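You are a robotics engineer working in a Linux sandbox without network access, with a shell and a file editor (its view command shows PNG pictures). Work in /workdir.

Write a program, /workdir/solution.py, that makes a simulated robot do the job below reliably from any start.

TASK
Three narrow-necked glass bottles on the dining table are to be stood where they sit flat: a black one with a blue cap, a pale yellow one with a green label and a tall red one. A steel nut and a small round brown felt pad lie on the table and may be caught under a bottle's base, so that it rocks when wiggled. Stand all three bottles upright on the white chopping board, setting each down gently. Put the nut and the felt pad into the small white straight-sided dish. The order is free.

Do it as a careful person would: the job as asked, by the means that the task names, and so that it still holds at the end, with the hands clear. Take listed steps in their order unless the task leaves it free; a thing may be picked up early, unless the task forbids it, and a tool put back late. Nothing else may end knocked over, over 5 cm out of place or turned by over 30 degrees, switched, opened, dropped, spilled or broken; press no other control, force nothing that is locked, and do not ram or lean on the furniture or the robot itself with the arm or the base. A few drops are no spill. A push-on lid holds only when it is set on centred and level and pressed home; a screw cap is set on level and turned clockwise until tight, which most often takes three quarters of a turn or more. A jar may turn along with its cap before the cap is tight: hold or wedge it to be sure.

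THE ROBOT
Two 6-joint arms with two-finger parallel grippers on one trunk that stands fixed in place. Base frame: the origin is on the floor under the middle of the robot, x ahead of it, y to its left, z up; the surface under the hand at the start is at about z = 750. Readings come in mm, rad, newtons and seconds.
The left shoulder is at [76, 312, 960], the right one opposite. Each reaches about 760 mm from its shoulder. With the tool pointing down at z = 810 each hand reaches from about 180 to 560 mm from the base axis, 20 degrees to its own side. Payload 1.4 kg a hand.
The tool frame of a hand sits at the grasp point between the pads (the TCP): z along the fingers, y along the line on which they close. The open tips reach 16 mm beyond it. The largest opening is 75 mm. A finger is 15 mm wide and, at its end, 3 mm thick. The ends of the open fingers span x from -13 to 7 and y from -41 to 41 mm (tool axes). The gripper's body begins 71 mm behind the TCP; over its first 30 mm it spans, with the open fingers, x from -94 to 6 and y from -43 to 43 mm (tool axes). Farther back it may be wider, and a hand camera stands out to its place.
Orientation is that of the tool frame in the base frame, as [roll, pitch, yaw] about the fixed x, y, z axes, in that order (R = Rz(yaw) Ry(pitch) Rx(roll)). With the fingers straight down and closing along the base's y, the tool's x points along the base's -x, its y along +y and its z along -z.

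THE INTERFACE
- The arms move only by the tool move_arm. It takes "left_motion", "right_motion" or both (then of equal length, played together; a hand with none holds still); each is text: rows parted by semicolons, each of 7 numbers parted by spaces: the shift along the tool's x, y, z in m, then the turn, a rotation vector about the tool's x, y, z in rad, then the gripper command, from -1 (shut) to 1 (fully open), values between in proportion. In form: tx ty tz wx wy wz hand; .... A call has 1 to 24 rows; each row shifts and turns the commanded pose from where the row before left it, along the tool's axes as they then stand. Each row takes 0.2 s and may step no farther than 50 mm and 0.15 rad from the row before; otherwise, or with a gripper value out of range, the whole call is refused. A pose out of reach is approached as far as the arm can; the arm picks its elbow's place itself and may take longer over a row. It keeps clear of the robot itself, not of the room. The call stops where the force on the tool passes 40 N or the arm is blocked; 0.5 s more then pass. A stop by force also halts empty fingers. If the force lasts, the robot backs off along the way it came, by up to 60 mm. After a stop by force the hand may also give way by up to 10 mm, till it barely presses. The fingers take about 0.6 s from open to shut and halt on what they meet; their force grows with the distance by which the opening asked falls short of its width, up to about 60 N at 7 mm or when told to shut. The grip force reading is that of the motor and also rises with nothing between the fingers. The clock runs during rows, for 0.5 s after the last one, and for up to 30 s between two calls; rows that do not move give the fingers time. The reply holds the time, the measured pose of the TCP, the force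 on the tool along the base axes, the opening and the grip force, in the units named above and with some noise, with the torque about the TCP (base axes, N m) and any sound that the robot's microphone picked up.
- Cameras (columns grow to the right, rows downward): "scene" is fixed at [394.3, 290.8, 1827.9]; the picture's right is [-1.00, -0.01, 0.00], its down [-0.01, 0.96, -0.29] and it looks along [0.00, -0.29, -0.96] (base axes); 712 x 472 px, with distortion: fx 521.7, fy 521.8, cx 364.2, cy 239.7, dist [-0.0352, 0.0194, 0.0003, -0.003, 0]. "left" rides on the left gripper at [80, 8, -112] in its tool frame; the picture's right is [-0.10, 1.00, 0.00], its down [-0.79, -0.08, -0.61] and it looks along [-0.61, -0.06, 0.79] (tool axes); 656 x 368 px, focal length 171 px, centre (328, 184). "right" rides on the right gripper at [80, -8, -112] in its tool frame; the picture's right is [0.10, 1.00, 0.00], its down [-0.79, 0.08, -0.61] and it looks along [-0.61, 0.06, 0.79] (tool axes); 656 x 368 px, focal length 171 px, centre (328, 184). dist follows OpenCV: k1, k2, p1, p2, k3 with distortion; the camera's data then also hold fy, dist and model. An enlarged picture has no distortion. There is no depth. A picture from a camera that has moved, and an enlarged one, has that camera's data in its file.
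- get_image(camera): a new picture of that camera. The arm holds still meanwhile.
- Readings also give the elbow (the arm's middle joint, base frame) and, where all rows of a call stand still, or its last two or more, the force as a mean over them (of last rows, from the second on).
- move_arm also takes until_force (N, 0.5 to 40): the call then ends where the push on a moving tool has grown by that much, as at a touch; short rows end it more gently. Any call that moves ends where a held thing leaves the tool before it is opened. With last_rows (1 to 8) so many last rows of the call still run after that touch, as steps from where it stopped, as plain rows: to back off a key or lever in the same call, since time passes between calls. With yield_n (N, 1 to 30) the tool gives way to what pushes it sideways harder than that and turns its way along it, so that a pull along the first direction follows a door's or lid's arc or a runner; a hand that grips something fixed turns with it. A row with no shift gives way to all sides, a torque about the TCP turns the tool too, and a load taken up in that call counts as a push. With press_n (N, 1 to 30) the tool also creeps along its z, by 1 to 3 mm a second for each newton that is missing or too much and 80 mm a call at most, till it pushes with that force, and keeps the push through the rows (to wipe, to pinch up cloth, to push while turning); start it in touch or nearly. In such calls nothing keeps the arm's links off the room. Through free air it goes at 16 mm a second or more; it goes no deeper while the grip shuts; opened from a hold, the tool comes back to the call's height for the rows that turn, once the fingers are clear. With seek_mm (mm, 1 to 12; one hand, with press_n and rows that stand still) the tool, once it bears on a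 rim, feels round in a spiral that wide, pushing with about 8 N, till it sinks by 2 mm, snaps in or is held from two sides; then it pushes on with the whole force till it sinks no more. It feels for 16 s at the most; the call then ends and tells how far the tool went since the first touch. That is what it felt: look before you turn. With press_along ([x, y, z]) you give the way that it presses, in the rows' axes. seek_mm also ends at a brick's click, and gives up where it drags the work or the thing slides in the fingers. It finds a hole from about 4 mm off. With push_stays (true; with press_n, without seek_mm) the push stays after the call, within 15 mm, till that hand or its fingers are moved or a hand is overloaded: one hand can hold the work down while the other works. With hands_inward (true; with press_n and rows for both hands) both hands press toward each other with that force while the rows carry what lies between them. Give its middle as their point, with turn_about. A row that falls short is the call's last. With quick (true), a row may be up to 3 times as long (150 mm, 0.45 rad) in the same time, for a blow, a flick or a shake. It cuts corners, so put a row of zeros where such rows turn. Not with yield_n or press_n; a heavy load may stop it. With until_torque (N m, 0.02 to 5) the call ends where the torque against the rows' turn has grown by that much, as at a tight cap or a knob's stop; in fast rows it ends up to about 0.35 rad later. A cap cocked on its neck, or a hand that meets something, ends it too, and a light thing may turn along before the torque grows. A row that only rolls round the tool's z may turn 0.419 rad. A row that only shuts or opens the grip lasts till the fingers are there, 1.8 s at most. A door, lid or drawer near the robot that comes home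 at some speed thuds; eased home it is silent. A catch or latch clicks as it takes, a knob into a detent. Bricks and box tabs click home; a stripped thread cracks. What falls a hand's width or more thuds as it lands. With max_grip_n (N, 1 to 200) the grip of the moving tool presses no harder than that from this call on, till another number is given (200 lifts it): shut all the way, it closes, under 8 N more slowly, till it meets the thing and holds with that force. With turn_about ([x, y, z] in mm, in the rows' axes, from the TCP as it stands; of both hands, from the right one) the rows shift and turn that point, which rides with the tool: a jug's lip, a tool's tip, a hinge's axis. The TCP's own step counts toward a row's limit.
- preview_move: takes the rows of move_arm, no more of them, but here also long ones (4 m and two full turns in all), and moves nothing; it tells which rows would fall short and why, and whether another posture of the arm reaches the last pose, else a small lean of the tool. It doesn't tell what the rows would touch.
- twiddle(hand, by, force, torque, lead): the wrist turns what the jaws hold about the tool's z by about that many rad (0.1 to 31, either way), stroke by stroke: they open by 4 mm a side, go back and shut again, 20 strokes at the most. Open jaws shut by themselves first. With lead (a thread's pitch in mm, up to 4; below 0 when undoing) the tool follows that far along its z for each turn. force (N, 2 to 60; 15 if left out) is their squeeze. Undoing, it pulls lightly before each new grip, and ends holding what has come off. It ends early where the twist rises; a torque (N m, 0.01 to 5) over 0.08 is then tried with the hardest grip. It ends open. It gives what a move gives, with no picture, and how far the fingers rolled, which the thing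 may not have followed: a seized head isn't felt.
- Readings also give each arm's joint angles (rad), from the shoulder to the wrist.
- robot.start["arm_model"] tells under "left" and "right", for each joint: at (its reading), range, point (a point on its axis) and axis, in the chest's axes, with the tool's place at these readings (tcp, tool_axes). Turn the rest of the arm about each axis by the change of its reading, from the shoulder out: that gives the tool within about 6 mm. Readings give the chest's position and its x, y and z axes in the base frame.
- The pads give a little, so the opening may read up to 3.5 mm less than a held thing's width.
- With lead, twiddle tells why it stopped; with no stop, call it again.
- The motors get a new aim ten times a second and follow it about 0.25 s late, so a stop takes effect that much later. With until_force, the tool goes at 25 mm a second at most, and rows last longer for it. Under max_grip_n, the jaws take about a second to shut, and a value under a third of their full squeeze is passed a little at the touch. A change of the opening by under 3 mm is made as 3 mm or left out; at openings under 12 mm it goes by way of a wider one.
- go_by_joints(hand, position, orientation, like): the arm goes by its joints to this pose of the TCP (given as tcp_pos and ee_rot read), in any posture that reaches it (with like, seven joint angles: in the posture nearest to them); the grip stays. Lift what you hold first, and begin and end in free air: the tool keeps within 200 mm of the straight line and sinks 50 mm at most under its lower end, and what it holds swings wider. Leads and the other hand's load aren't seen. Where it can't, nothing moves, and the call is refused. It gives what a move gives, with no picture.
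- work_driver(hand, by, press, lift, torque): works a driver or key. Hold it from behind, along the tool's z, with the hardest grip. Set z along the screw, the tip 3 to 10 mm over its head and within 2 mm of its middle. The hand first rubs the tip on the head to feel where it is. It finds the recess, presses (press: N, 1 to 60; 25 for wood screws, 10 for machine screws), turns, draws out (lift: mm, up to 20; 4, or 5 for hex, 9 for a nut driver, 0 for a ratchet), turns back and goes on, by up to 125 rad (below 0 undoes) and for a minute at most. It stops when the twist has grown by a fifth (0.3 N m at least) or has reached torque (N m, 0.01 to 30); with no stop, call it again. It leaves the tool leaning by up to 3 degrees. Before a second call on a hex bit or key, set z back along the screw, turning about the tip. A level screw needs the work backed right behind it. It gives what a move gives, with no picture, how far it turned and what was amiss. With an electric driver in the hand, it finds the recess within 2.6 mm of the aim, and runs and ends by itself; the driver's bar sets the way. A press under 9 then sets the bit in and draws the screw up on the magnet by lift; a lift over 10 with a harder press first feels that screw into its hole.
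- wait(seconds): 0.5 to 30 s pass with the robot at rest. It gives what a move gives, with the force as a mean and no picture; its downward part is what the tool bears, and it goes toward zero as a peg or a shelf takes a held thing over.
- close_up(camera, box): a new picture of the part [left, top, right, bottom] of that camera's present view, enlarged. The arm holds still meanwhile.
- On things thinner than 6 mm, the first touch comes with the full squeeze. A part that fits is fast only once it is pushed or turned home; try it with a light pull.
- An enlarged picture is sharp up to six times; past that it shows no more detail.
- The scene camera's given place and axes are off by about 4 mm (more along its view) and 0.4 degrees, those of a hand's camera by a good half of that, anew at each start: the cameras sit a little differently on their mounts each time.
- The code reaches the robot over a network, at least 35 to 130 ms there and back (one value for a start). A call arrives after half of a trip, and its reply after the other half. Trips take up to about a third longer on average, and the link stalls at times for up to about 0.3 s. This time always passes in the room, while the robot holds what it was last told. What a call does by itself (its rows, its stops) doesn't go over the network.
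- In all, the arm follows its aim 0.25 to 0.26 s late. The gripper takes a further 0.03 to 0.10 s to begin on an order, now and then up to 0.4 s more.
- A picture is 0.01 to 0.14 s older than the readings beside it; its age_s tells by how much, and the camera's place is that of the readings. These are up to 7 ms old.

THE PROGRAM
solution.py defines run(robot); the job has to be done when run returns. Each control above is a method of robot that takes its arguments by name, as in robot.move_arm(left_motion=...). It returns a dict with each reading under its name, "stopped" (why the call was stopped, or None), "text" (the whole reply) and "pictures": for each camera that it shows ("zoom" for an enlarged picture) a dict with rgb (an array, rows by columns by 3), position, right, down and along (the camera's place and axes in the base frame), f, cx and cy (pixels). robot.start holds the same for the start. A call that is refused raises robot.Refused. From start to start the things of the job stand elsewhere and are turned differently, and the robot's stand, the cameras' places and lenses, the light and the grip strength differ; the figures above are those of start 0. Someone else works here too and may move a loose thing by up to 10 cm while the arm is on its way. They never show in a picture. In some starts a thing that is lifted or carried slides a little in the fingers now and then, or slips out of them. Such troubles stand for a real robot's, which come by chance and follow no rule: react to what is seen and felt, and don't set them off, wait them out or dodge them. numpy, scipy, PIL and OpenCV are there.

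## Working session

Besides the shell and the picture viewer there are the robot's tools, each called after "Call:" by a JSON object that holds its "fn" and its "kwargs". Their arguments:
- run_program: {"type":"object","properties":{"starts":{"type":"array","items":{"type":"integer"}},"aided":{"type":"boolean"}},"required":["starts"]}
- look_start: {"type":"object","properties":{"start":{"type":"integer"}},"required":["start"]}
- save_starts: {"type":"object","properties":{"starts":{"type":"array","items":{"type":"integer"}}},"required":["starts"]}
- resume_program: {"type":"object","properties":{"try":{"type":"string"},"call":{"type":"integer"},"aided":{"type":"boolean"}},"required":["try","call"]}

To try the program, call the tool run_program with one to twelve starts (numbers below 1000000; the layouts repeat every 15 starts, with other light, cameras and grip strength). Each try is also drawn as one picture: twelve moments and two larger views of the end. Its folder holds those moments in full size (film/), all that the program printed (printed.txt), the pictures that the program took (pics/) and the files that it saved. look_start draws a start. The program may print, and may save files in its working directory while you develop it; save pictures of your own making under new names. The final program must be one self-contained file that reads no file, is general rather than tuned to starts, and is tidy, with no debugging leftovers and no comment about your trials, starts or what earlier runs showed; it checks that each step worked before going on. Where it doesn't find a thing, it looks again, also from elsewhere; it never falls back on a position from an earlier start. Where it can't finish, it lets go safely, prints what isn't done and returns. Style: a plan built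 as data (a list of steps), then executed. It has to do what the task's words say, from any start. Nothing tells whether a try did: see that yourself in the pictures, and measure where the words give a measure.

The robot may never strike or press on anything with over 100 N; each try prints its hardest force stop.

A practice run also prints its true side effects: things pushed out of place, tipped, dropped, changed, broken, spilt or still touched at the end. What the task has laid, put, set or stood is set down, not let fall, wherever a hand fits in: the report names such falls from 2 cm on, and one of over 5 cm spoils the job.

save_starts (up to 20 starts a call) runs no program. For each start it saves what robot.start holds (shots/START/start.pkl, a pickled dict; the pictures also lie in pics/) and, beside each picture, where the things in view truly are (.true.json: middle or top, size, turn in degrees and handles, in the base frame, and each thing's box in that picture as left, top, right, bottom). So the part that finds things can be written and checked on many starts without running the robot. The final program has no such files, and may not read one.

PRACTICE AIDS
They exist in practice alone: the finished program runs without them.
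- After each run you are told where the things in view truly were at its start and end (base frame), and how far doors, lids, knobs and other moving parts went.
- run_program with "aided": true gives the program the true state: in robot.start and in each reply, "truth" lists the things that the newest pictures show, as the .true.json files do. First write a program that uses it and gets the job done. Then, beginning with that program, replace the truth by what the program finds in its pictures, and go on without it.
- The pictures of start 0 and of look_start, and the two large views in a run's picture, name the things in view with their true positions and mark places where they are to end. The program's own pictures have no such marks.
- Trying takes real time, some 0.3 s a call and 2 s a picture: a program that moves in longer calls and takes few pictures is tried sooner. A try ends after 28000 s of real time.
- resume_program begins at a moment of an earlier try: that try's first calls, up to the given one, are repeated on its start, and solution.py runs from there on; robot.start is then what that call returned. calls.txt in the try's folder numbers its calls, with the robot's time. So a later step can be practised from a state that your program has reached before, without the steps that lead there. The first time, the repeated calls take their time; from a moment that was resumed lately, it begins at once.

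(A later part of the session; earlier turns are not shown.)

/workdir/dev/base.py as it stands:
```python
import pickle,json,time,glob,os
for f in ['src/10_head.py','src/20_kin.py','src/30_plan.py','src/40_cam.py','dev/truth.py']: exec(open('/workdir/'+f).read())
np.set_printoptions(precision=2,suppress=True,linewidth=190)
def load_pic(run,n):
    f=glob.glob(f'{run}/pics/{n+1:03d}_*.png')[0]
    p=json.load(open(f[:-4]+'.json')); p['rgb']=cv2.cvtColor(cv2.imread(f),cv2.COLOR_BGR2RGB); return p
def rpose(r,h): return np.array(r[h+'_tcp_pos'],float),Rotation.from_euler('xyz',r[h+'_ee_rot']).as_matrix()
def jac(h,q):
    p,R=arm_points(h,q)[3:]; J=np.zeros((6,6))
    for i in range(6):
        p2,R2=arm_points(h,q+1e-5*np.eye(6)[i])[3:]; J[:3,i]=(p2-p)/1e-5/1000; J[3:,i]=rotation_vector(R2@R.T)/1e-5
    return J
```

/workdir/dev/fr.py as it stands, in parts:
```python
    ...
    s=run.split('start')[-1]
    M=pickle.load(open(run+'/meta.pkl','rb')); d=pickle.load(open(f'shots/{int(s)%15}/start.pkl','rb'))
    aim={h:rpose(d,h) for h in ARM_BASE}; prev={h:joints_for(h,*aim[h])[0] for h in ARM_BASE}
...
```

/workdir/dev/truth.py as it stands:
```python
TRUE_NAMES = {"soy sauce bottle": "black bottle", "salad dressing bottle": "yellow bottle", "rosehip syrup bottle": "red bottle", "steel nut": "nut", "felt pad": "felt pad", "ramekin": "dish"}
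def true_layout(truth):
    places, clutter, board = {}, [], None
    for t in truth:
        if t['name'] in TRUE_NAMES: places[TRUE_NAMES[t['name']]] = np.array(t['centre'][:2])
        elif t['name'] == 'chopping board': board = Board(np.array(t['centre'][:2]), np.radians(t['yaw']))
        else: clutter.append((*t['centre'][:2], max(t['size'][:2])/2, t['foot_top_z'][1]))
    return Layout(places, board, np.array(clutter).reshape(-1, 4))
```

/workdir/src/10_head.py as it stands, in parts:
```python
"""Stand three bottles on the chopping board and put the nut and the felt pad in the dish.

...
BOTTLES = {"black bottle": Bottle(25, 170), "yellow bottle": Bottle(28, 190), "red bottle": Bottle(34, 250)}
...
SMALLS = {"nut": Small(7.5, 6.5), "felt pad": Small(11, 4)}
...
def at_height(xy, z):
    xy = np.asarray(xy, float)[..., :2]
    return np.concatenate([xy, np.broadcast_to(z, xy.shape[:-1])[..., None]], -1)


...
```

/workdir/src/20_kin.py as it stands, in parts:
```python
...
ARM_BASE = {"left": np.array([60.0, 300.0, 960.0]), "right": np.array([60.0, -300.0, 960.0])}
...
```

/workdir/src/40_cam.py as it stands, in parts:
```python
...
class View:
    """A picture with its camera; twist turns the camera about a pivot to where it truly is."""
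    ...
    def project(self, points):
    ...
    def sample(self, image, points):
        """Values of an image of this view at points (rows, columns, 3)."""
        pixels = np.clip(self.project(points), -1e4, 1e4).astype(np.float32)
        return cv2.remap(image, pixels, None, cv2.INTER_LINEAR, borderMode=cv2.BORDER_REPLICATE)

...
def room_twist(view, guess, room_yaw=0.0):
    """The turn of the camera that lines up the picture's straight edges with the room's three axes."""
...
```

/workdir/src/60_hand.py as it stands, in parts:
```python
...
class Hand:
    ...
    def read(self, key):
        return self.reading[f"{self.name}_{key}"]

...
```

```bash
cd /workdir && sed -n '/^nut/,$p' runs/009_start9/log.txt | cut -c1-165 | awk '{gsub(/ +/," ")}1' | sed 's/err \[[^]]*\] \[[^]]*\]//'
```

```text
nut left [-36. 90. -49. 76.] 0
 93 view [376.3 62.9 838.1]  w 0.0 0.3 op 49.9 tw [-0.9 -4. -1.6] | [377 68 753] 0
 96 near [378.2 66.5 782.3]  w 0.0 0.4 op 49.9 tw [-1. -4.2 -1.7] | [303 85 753] 0
TROUBLE moved
 96 trouble [378.2 66.5 782.3]  w 0.0 0.4 op 49.9 tw [-1. -4.2 -1.7] | [303 85 753] 0
 99 trouble [379.4 65.7 782.2]  w 0.0 0.5 op 49.9 tw [-0.9 -4.2 -1.7] | [303 85 753] 0
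101 trouble [375.3 67.4 847.7]  w 0.0 -0.1 op 60.0 tw [-0.9 -4.2 -1.7] | [303 85 753] 0
nut left [-42. 90. -49. 76.] 0
107 view [302.4 84.3 834.8]  w 0.0 0.6 op 49.9 tw [-1.4 -3.9 -1.3] | [303 85 753] 0
110 near [304.6 84.1 781.9]  w 0.0 0.5 op 49.9 tw [-1.3 -4. -1.7] | [303 85 753] 0
111 down [302.9 85.7 766.9]  w 0.0 -3.5 op 49.9 tw [-1.3 -4. -1.7] | [303 85 753] 0
114 shut [303.6 85.2 766.9]  w 0.0 -3.9 op 13.3 tw [-1.2 -4. -1.7] | [299 79 753] 0
115 lifted [301.9 85.2 784.1]  w 0.0 0.2 op 13.3 tw [-1.2 -4. -1.7] | [298 80 770] 0
119 over [379.8 -75.8 830.2]  w 0.0 -0.8 op 13.3 tw [-1.3 -4.1 -1.5] | [375 -85 818] 14
122 over [381.1 -76. 820.2]  w 0.0 -0.2 op 13.3 tw [-1.4 -3.8 -1. ] | [377 -85 808] 14
123 down [381.4 -76.3 772.9]  w 0.0 -0.1 op 13.3 tw [-1.4 -3.8 -1. ] | [377 -85 761] 14
124 open [381.1 -75.7 771.4]  w 0.0 0.2 op 20.2 tw [-1.4 -3.8 -1. ] | [377 -86 757] 0
125 up [380.6 -74.1 832. ]  w 0.0 0.9 op 20.2 tw [-1.4 -3.8 -1. ] | [377 -86 757] 0
125 up [380.6 -74.1 832. ]  w 0.0 0.9 op 20.2 tw [-1.4 -3.8 -1. ] | [387 -82 773] 0
felt pad left [-163. 90. -49. 76.] 5
134 view [ 300.7 -100.2 837.9]  w 0.0 0.3 op 49.9 tw [-2. -3. -1.6] | [306 -96 752] 0
138 near [307.2 -97.1 781.7]  w 0.0 -0.3 op 49.9 tw [-2.1 -3.1 -1.8] | [306 -96 752] 0
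139 down [305.1 -94.9 764.7]  w 0.0 -0.5 op 49.9 tw [-2.1 -3.1 -1.8] | [306 -96 752] 0
142 shut [305.2 -94.9 764.7]  w 0.0 -1.1 op 0.0 tw [-2. -3.1 -1.7] | [ 315 -103 752] 0
143 lifted [304.4 -92.3 780.8]  w 0.0 0.4 op 0.0 tw [-2. -3.1 -1.7] | [ 315 -103 752] 0
147 over [380.2 -75.1 826.9]  w 0.0 0.3 op 0.0 tw [-2. -3.1 -1.9] | [ 315 -103 752] 0
150 over [380.1 -73.6 818.1]  w 0.0 0.6 op 0.0 tw [-1.4 -3.7 -1.3] | [ 315 -103 752] 0
151 down [380.5 -73.6 776.2]  w 0.0 -1.0 op 0.0 tw [-1.4 -3.7 -1.3] | [ 315 -103 752] 0
152 open [380.7 -73.9 776.3]  w 0.0 -1.1 op 6.0 tw [-1.4 -3.7 -1.3] | [ 315 -103 752] 0
153 up [377.7 -71.2 830.2]  w 0.0 1.4 op 6.0 tw [-1.4 -3.7 -1.3] | [ 315 -103 752] 0
153 up [377.7 -71.2 830.2]  w 0.0 1.4 op 6.0 tw [-1.4 -3.7 -1.3] | [387 -82 773] 0
felt pad left [-163. 90. -49. 76.] 5
162 view [ 311.9 -103.8 838.1]  w 0.0 0.2 op 49.9 tw [-2.1 -3. -1.6] | [ 315 -103 752] 0
166 near [ 314.3 -101.8 782.3]  w 0.0 -0.0 op 49.9 tw [-2. -3. -1.8] | [ 315 -103 752] 0
167 down [ 314.8 -102.2 764.8]  w 0.0 -0.5 op 49.9 tw [-2. -3. -1.8] | [ 315 -103 752] 0
170 shut [ 315.6 -100.5 764.8]  w 0.0 -1.6 op 17.7 tw [-2. -3. -1.7] | [ 319 -109 752] 0
 STOP 171 stopped in row 3 (left hand): the held thing left the tool; the commanded pose is now the measured one
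TROUBLE the left arm was stopped: stopped in row 3 (left hand): the held thing left the tool; the commanded pose is now the measured one
171 trouble [ 314.8 -100.5 771.4]  w 0.0 0.0 op 0.1 tw [-2. -3. -1.7] | [ 340 -102 752] 0
174 trouble [ 314.7 -100.5 771.5]  w 0.0 -0.0 op 0.1 tw [-2. -3.1 -1.7] | [ 340 -102 752] 0
176 trouble [313.3 -99.5 836.9]  w 0.0 0.2 op 60.3 tw [-2. -3.1 -1.7] | [ 340 -102 752] 0
felt pad left [-160. 90. -49. 76.] 38
183 view [ 339.6 -106.2 838.5]  w 0.0 0.6 op 49.9 tw [-1.8 -3.1 -1.7] | [ 340 -102 752] 0
187 near [ 341.1 -103.4 782.1]  w 0.0 0.2 op 49.9 tw [-1.9 -3.2 -1.9] | [ 340 -102 752] 0
188 down [ 339. -100. 764.5]  w 0.0 -0.6 op 49.9 tw [-1.9 -3.2 -1.9] | [ 340 -102 752] 0
191 shut [ 338.8 -102. 764.9]  w 0.0 -0.4 op 0.0 tw [-2. -3.3 -1.6] | [ 340 -102 752] 0
192 lifted [338.5 -99. 779.9]  w 0.0 0.7 op 0.0 tw [-2. -3.3 -1.6] | [ 340 -102 752] 0
196 over [385.4 -73.3 823.8]  w 0.0 0.4 op 0.0 tw [-1.8 -3. -1.9] | [ 340 -102 752] 0
200 over [385.6 -72.1 819.3]  w 0.0 0.2 op 0.0 tw [-1.3 -3.8 -1.4] | [ 348 -108 752] 1
201 down [387.6 -75.2 778.5]  w 0.0 -1.9 op 0.0 tw [-1.3 -3.8 -1.4] | [ 348 -108 752] 1
202 open [386.9 -74.4 776.8]  w 0.0 -1.4 op 6.0 tw [-1.3 -3.8 -1.4] | [ 348 -108 752] 1
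203 up [385.1 -73. 835.7]  w 0.0 0.2 op 6.0 tw [-1.3 -3.8 -1.4] | [ 348 -108 752] 1
203 up [385.1 -73. 835.7]  w 0.0 0.2 op 6.0 tw [-1.3 -3.8 -1.4] | [391 -80 773] 0
real 423 {'move_arm': 349, 'get_image': 37, 'close_up': 30} calls 217
```

```bash
cd /workdir && cat >> dev/base.py <<'E'
INV={v:k for k,v in TRUE_NAMES.items()}; INV['board']='chopping board'
def runs(*pats):
    out=[]
    for p in pats: out+=sorted(glob.glob(f'/workdir/runs/{p}'),key=lambda r:(r.split('/')[-1][:3],int(r.split('start')[-1])))
    return [r for r in out if os.path.exists(r+'/meta.pkl')]
def meta(run): return pickle.load(open(run+'/meta.pkl','rb'))
def pic(run,m):
    fs=glob.glob(f'{run}/pics/{m["n"]+1:03d}_*.png')
    return load_pic(run,m['n']) if fs else None
def montage(ims,cols,name='m0.png',labels=None):
    h=max(i.shape[0] for i in ims); w=max(i.shape[1] for i in ims); rows=-(-len(ims)//cols)
    out=np.zeros((rows*h,cols*w,3),np.uint8)
    for k,i in enumerate(ims):
        if i.ndim==2: i=np.dstack([i]*3)
        i=np.ascontiguousarray(np.clip(i,0,255).astype(np.uint8))
        if labels: cv2.putText(i,str(labels[k]),(2,11),0,.4,(0,255,0),1)
        out[k//cols*h:k//cols*h+i.shape[0],k%cols*w:k%cols*w+i.shape[1]]=i
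    cv2.imwrite('/workdir/'+name,out[...,::-1])
def grid(c,half,step,z):
    a=np.arange(-half,half+step/2,step); return at_height(np.stack(np.meshgrid(c[0]+a,c[1]+a,indexing='ij'),-1),z)
E
cat > dev/t.py <<'E'
exec(open('dev/base.py').read())
ims=[];lab=[]
for run in runs('006_start2','008*','009*'):
    M=meta(run); m=[m for m in M if m['tag']=='scene'][0]
    im=pic(run,m)['rgb']; ims.append(cv2.resize(im,(475,315),interpolation=cv2.INTER_AREA)); lab.append(run[-10:])
montage(ims[:16],4,labels=lab)
print(len(ims), len(glob.glob('runs/009_start9/pics/*.png')), sum(m['call']!='move_arm' for m in meta('runs/009_start9')))
E
python3 dev/t.py; ls runs/008_start1/pics | tail -8; nproc; free -g | head -2; python3 -c "import torch" ; python3 -c "import sklearn"; python3 -c "import cv2;print(cv2.__version__)"
```

```text
023_left.json
023_left.png
024_zoom.json
024_zoom.png
030_left.json
030_left.png
031_scene.json
031_scene.png
2
               total        used        free      shared  buff/cache   available
Mem:               3           0           3           0           0           3
4.12.0Traceback (most recent call last):
  File "/workdir/dev/t.py", line 5, in <module>
    im=pic(run,m)['rgb']; ims.append(cv2.resize(im,(475,315),interpolation=cv2.INTER_AREA)); lab.append(run[-10:])
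       ~~~~~~~~~~^^^^^^^
TypeError: 'NoneType' object is not subscriptable
Traceback (most recent call last):
  File "<string>", line 1, in <module>
    import torch
ModuleNotFoundError: No module named 'torch'
Traceback (most recent call last):
  File "<string>", line 1, in <module>
    import sklearn
ModuleNotFoundError: No module named 'sklearn'
```

View /workdir/m0.png

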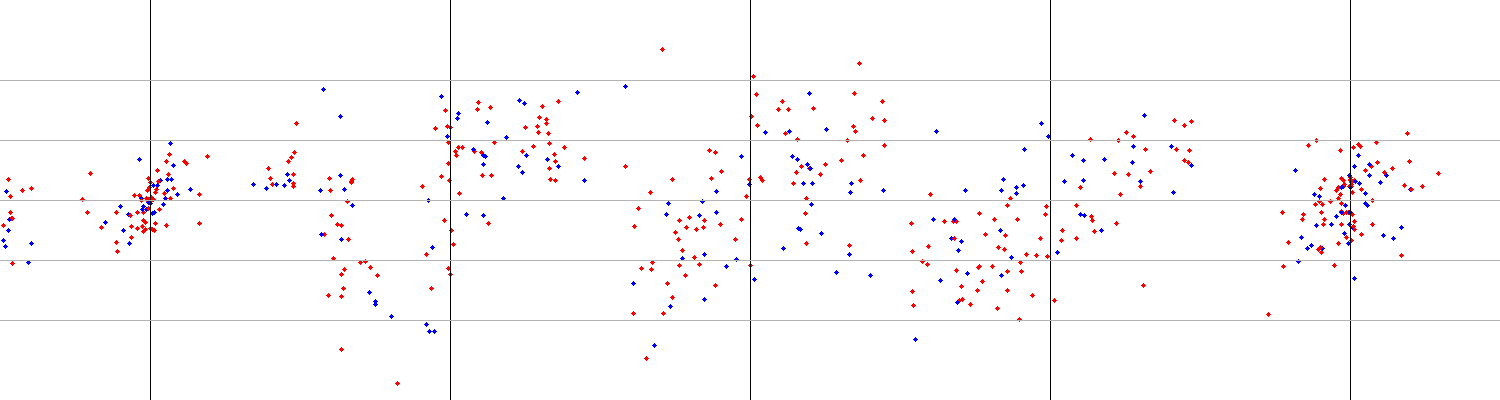

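```bash
cd /workdir && ls runs/008_start1/pics/*.png | xargs -n1 basename | tr '\n' ' '; python3 - <<'E'
exec(open('dev/base.py').read())
print([(m['n'],m['call'][:1]) for m in meta('runs/008_start1')])
for run in runs('006_start2','008*','009*'):
    print(run[-11:],len(glob.glob(run+'/pics/*.png')),sum(m['call']!='move_arm' for m in meta(run)),end='; ')
E
du -sh runs; df -h /workdir | tail -1
```

```text
000_left.png 000_right.png 000_scene.png 005_scene.png 006_zoom.png 007_zoom.png 008_zoom.png 009_zoom.png 010_zoom.png 011_zoom.png 012_zoom.png 016_left.png 017_zoom.png 020_left.png 021_zoom.png 023_left.png 024_zoom.png 030_left.png 031_scene.png [(1, 'm'), (2, 'm'), (3, 'm'), (4, 'g'), (5, 'c'), (6, 'c'), (7, 'c'), (8, 'c'), (9, 'c'), (10, 'c'), (11, 'c'), (12, 'm'), (13, 'm'), (14, 'g'), (15, 'c'), (16, 'm'), (17, 'g'), (18, 'c'), (19, 'm'), (20, 'g'), (21, 'c'), (22, 'm'), (23, 'm'), (24, 'm'), (25, 'm'), (26, 'g'), (27, 'g')]
/006_start2 80 77; /008_start1 19 16; /008_start3 78 75; /008_start4 78 75; /008_start5 76 73; /008_start6 19 16; /008_start7 95 92; /009_start8 74 71; /009_start9 109 106; 009_start10 83 80; 009_start11 91 88; 009_start12 16 13; 009_start13 80 77; 009_start14 91 88; 009_start15 93 90; 009_start16 82 79; 009_start21 83 80; 665M	runs
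/dev/vda        252G  2.1G   80G   3% /
```

```bash
cd /workdir && python3 - <<'E'
p='dev/base.py'; s=open(p).read()
a=s.index("def meta(run)"); b=s.index("def montage")
s=s[:a]+'''def meta(run):
    M=pickle.load(open(run+'/meta.pkl','rb')); fs=[f for f in sorted(glob.glob(run+'/pics/*.png')) if not os.path.basename(f).startswith('000')]
    for m,f in zip([m for m in M if m['call']!='move_arm'],fs): m['file']=f
    return M
def pic(m):
    f=m['file']; p=json.load(open(f[:-4]+'.json')); p['rgb']=cv2.cvtColor(cv2.imread(f),cv2.COLOR_BGR2RGB); return p
'''+s[b:]
open(p,'w').write(s)
E
sed -i 's/pic(run,m)/pic(m)/' dev/t.py; python3 dev/t.py
```

```text
17 109 106
```

View /workdir/m0.png

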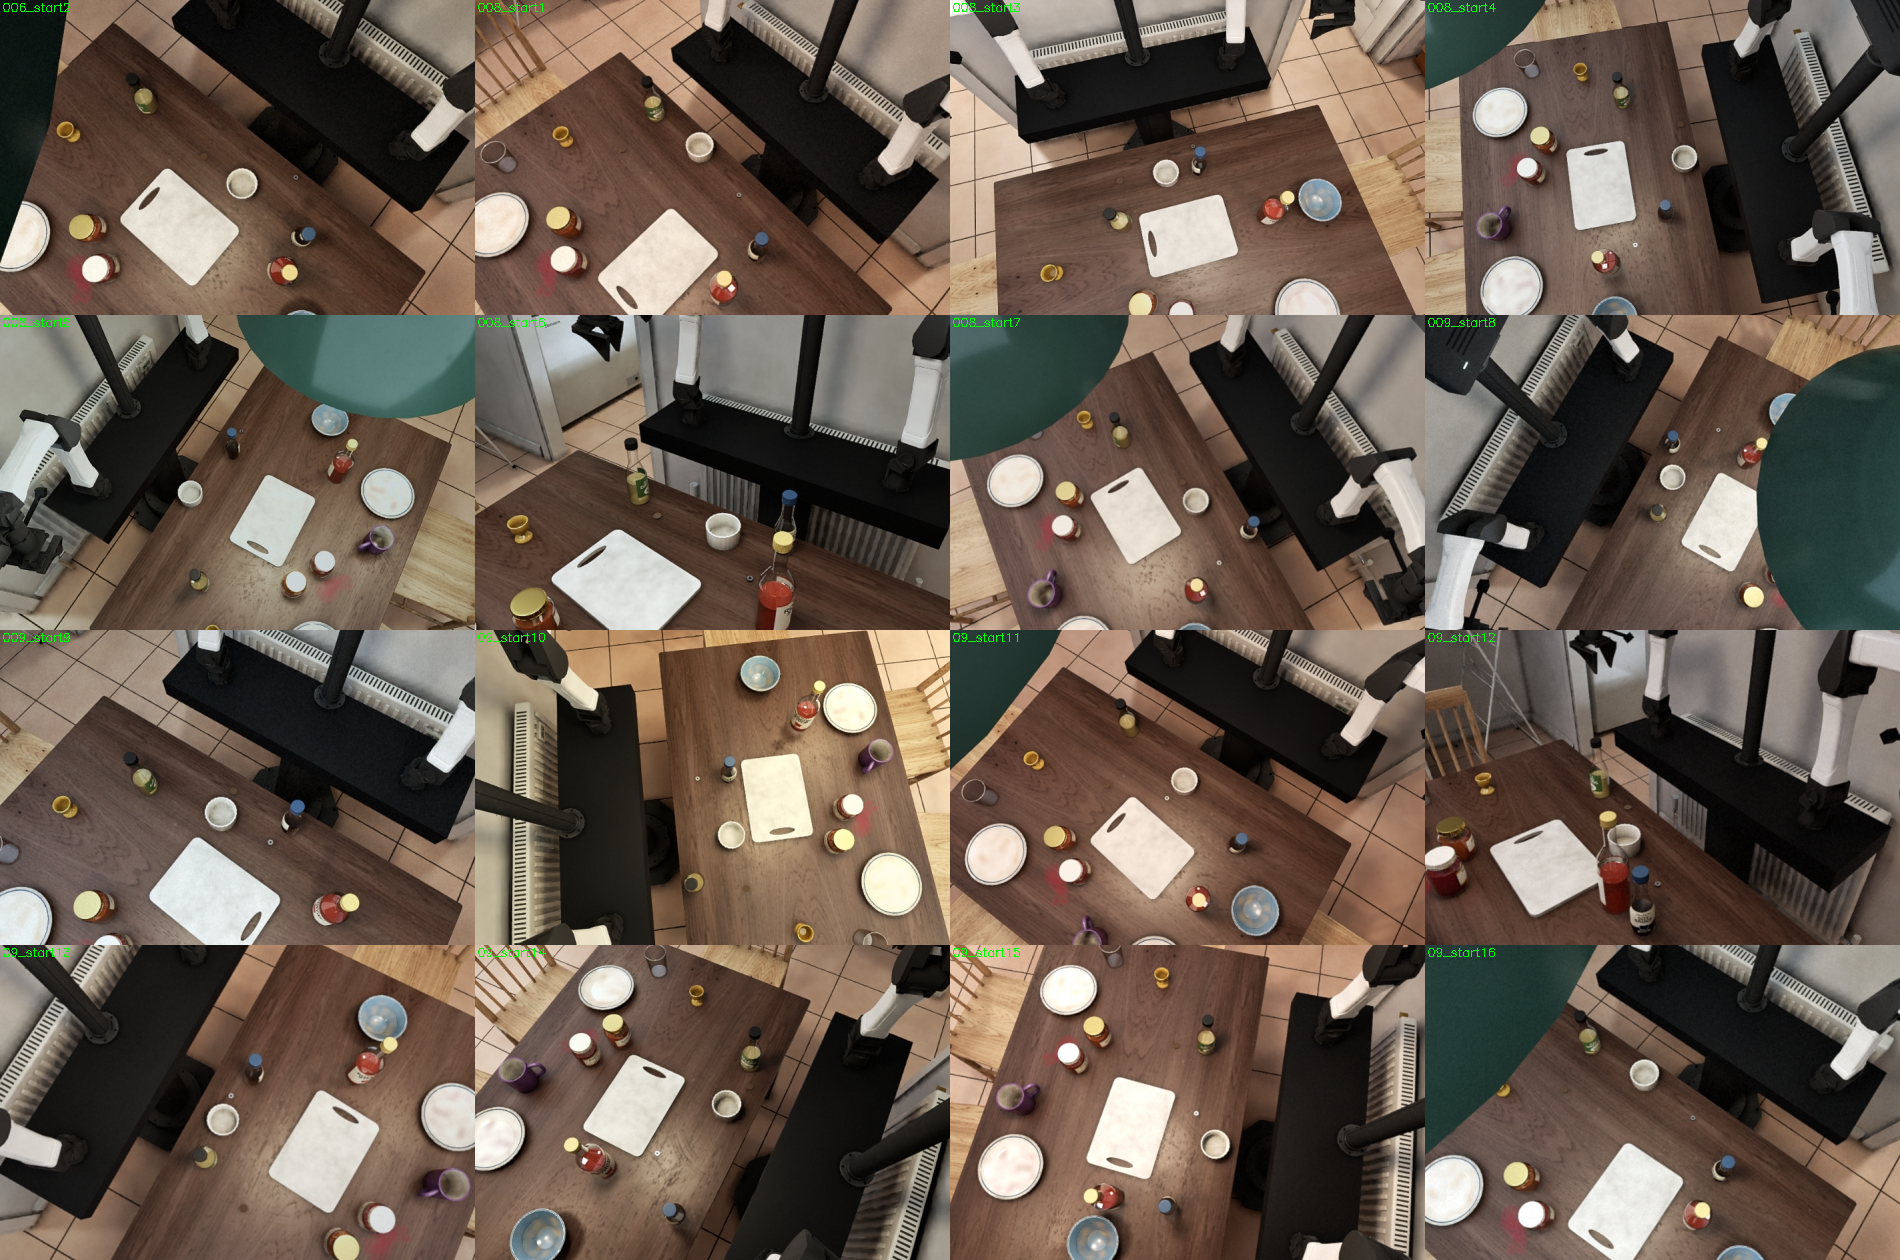

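```bash
cd /workdir && cat > dev/t.py <<'E'
exec(open('dev/base.py').read())
ims=[];lab=[]
for run in runs('008_start3','009_start10','009_start14'):
    M=meta(run)
    for name in BOTTLES:
      for tag,call in (('cap_far','get_image'),('cap_far','close_up'),('cap_near','close_up'),('cap_over','close_up')):
        m=[m for m in M if m['tag']==(tag,name) and m['call']==call][0]
        im=pic(m)['rgb'][::-1,::-1]; ims.append(cv2.resize(im,(400,224),interpolation=cv2.INTER_AREA)); lab.append(run[-7:]+tag)
montage(ims[:32],4,labels=lab)
E
python3 dev/t.py
```

```text
(no output)
```

View /workdir/m0.png

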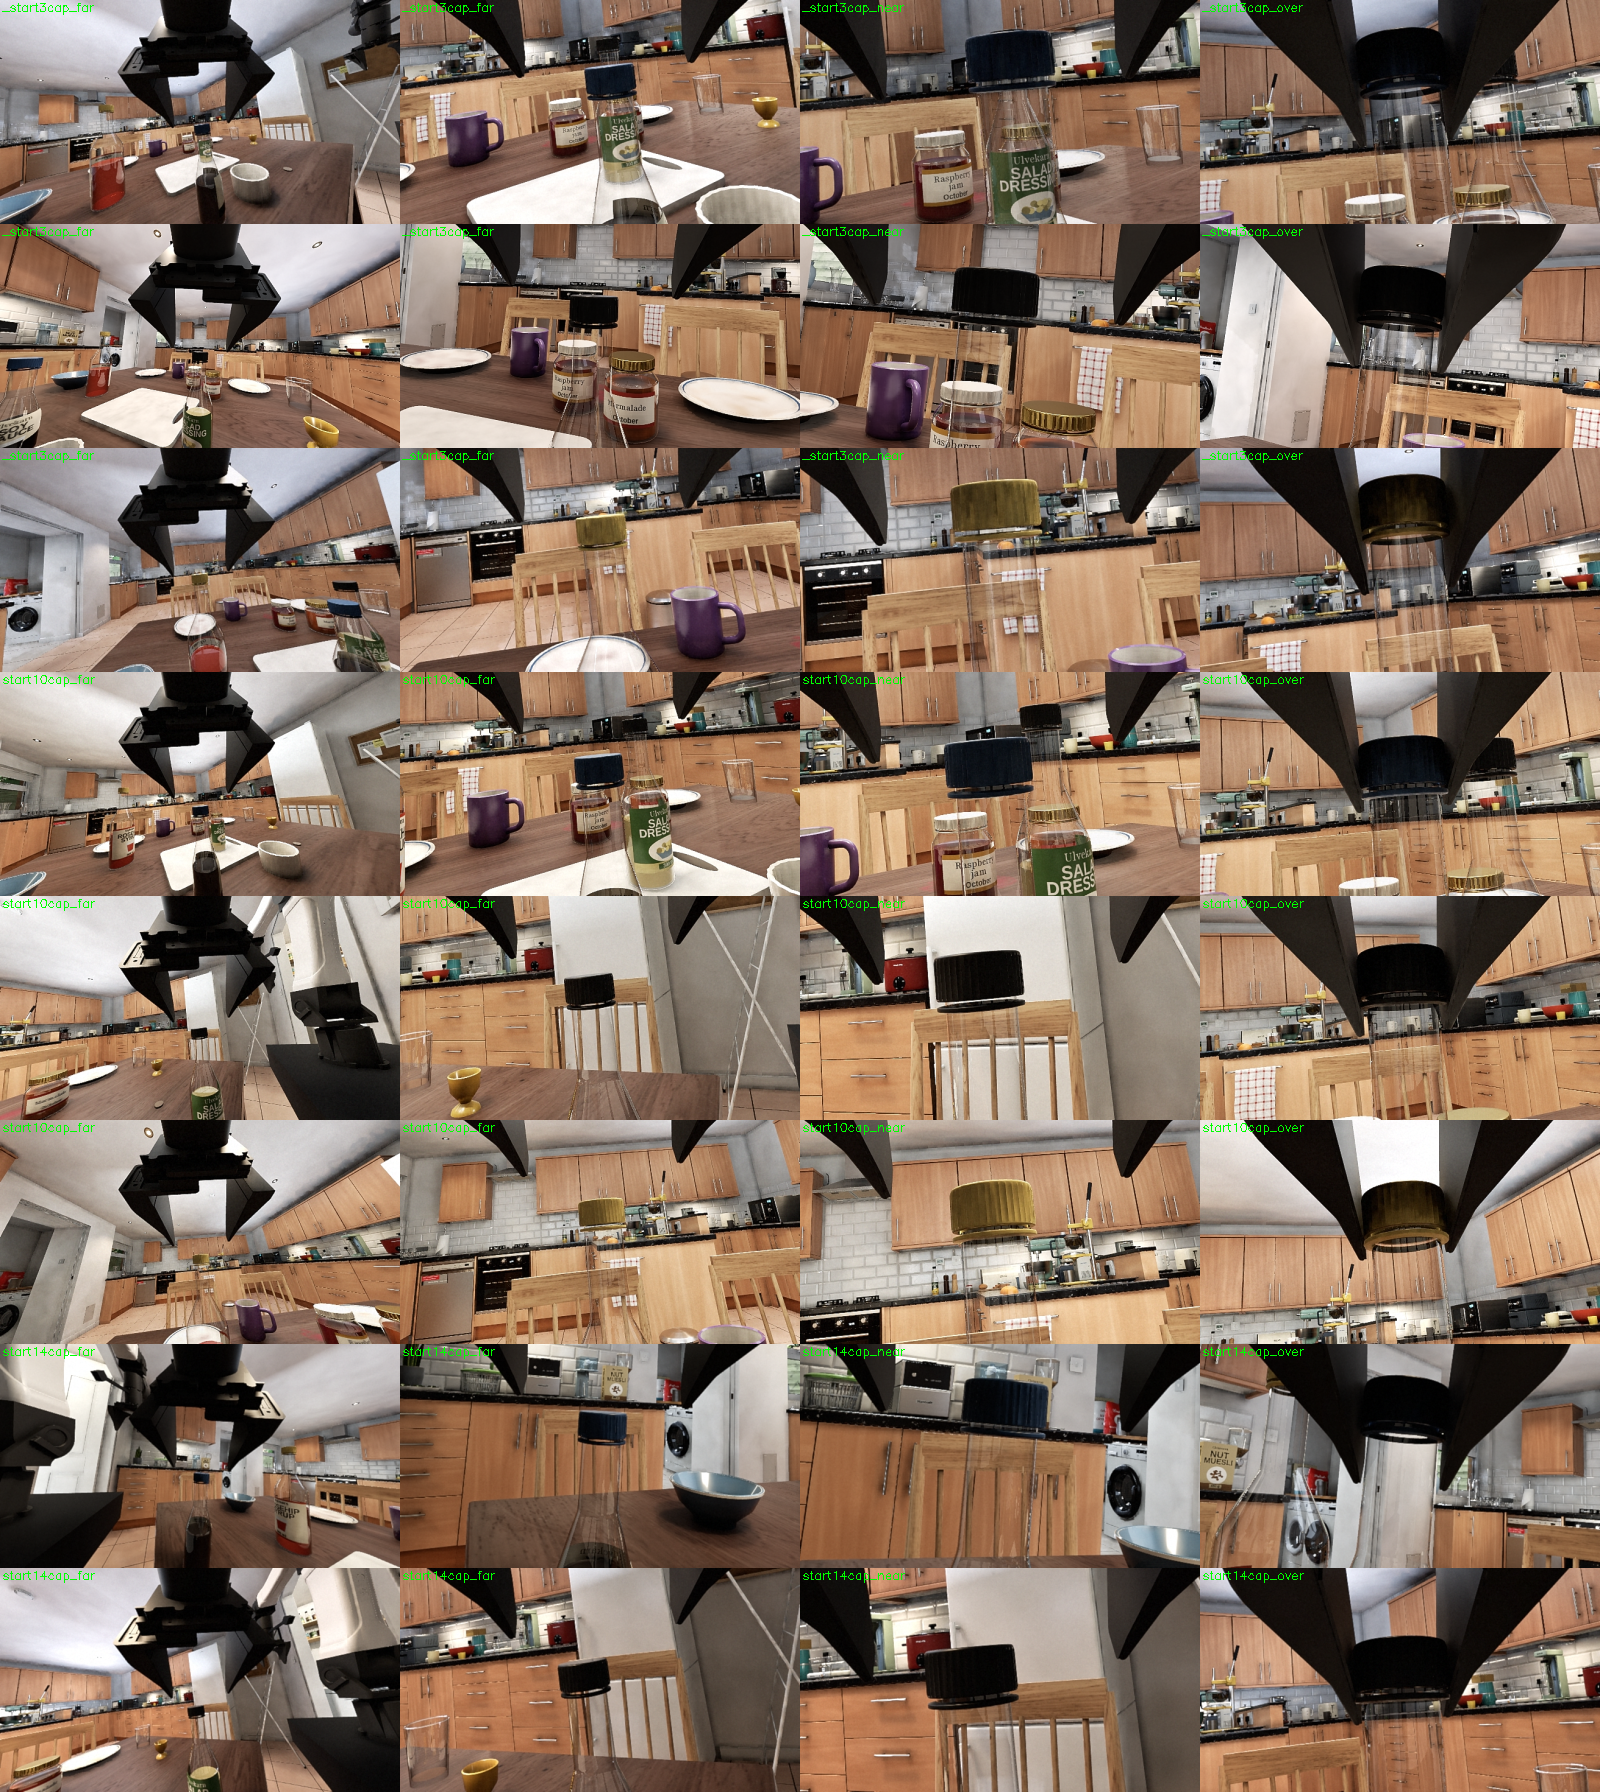

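```bash
cd /workdir && cat > dev/t.py <<'E'
exec(open('dev/base.py').read())
ims=[];lab=[]
for name in ('felt pad','nut'):
  for run in runs('006_start2','008*','009*'):
    M=meta(run)
    first=[m for m in M if m['tag']=='tile' and m['n']<30]
    c=np.array(first[0]['truth'][INV[name]]['centre'],float)
    best=None
    for m in first:
        v=View(pic(m)); d=abs(v.project(c)/v.size-.5).max()
        if best is None or d<best[0]: best=d,v
    v=best[1]; ims.append(np.clip(1.6*v.sample(v.rgb,grid(c,45,.5,754)).astype(float),0,255)); lab.append(run[-7:])
  ims.append(ims[-1]*0);lab.append('')
montage(ims,9,labels=lab)
E
python3 dev/t.py
```

```text
Traceback (most recent call last):
  File "/workdir/dev/t.py", line 10, in <module>
    v=View(pic(m)); d=abs(v.project(c)/v.size-.5).max()
           ~~~^^^
  File "<string>", line 23, in pic
KeyError: 'file'
```

View /workdir/m0.png

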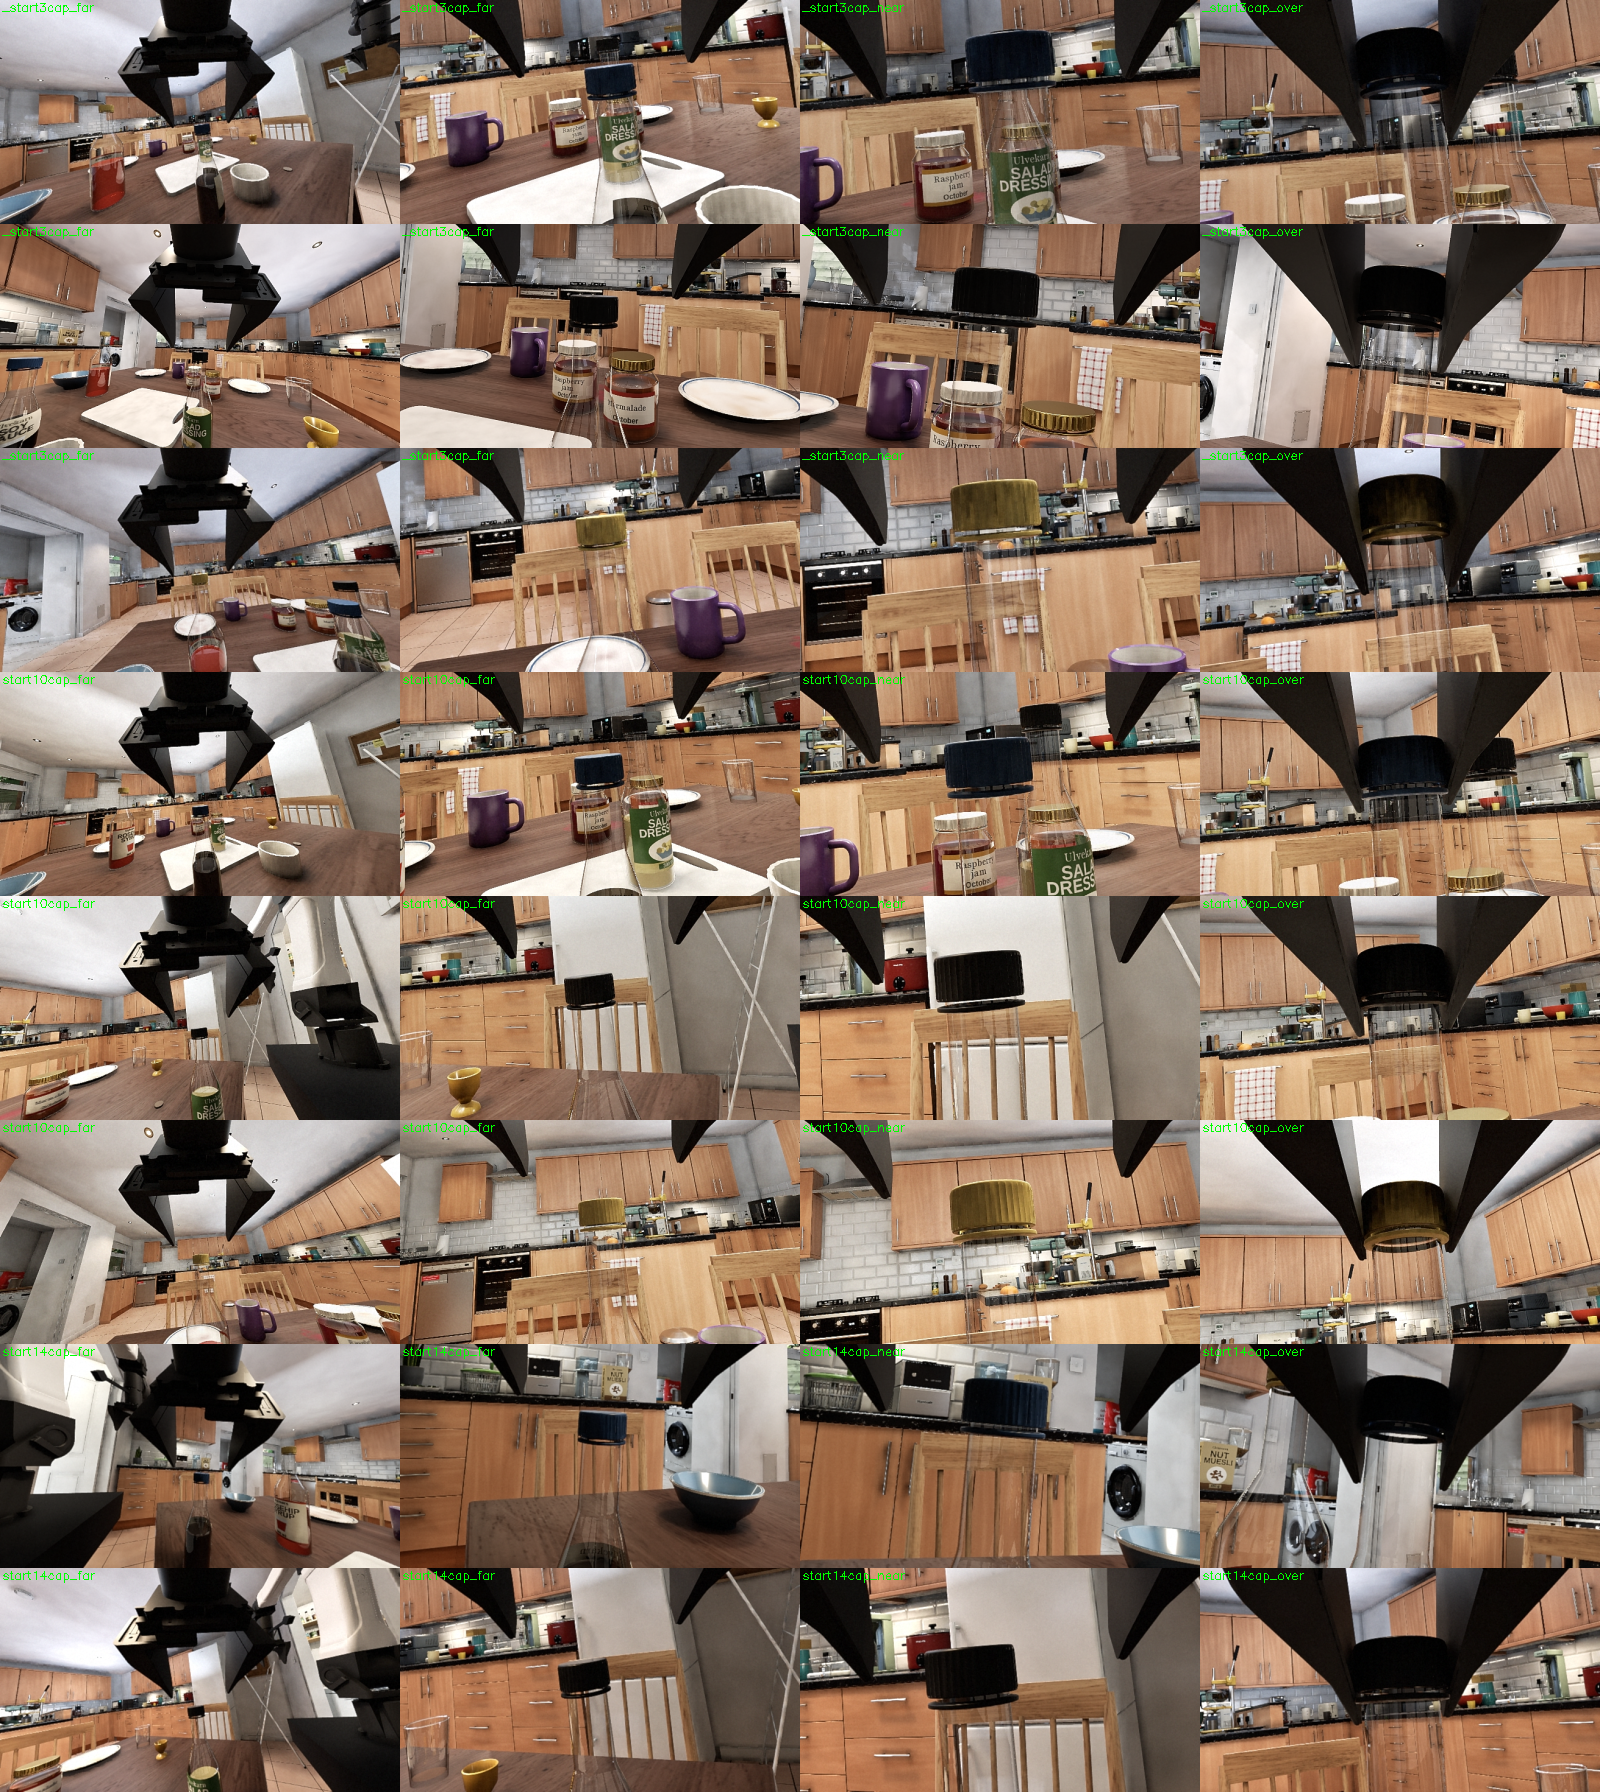

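```bash
cd /workdir && sed -i "s/first=\[m for m in M if m\['tag'\]=='tile' and m\['n'\]<30\]/first=[m for m in M if m['tag']=='tile' and m['n']<30 and 'file' in m]/" dev/t.py && python3 dev/t.py && echo ok
```

```text
ok
```

View /workdir/m0.png

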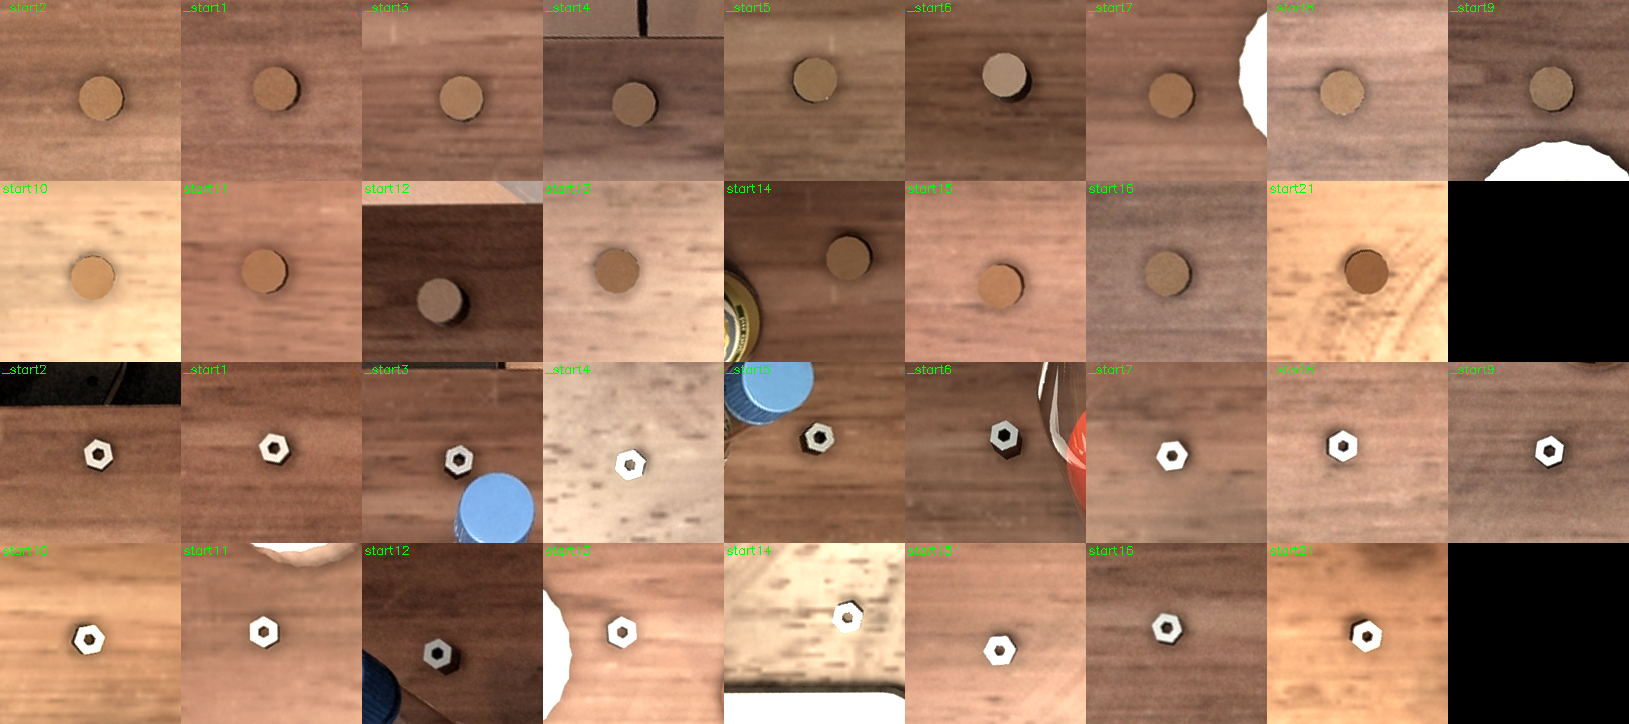

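```bash
cd /workdir && cat >> dev/base.py <<'E'
def hand_of(m): return m['kw']['camera']
def hand_views(M):
    """yield (m, twisted View) for the hand pictures, chaining the twist as the program does"""
    tw={h:np.eye(3) for h in ARM_BASE}
    for m in M:
        if 'file' not in m or hand_of(m)=='scene': continue
        h=hand_of(m); p=pic(m)
        if m['call']=='get_image':
            if m['tag'][0] in('cap_far','small_far'): tw[h]=np.eye(3)
            tw[h]=room_twist(View(p),tw[h])
        m['twist']=tw[h]; yield m
def cached(run):
    f=run+'/meta2.pkl'
    if not os.path.exists(f):
        M=meta(run); list(hand_views(M)); pickle.dump(M,open(f,'wb'))
    return pickle.load(open(f,'rb'))
def view_of(m):
    if 'twist' in m: return View(pic(m),m['twist'],np.array(m['last'][hand_of(m)+'_tcp_pos'],float))
    return View(pic(m))
def tr(m,name): return m['truth'][INV[name]]
E
cat > dev/t.py <<'E'
exec(open('dev/base.py').read())
for run in runs('006_start2','008*','009*'): cached(run)
ims=[];lab=[]
for run in runs('008_start3','009_start10','009_start14','009_start13'):
  M=cached(run)
  for name in SMALLS:
      for tag in ('small_far','small_near','small_down','dish_over','dish_after'):
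        m=[m for m in M if m['tag']==(tag,name) and m['call']=='close_up'][-1]
        im=pic(m)['rgb'][::-1,::-1]; ims.append(cv2.resize(im,(320,180),interpolation=cv2.INTER_AREA)); lab.append(run[-7:]+tag)
montage(ims,5,labels=lab)
E
time python3 dev/t.py && echo ok
```

```text
ok
real	0m32.438s
user	0m30.417s
sys	0m1.620s
```

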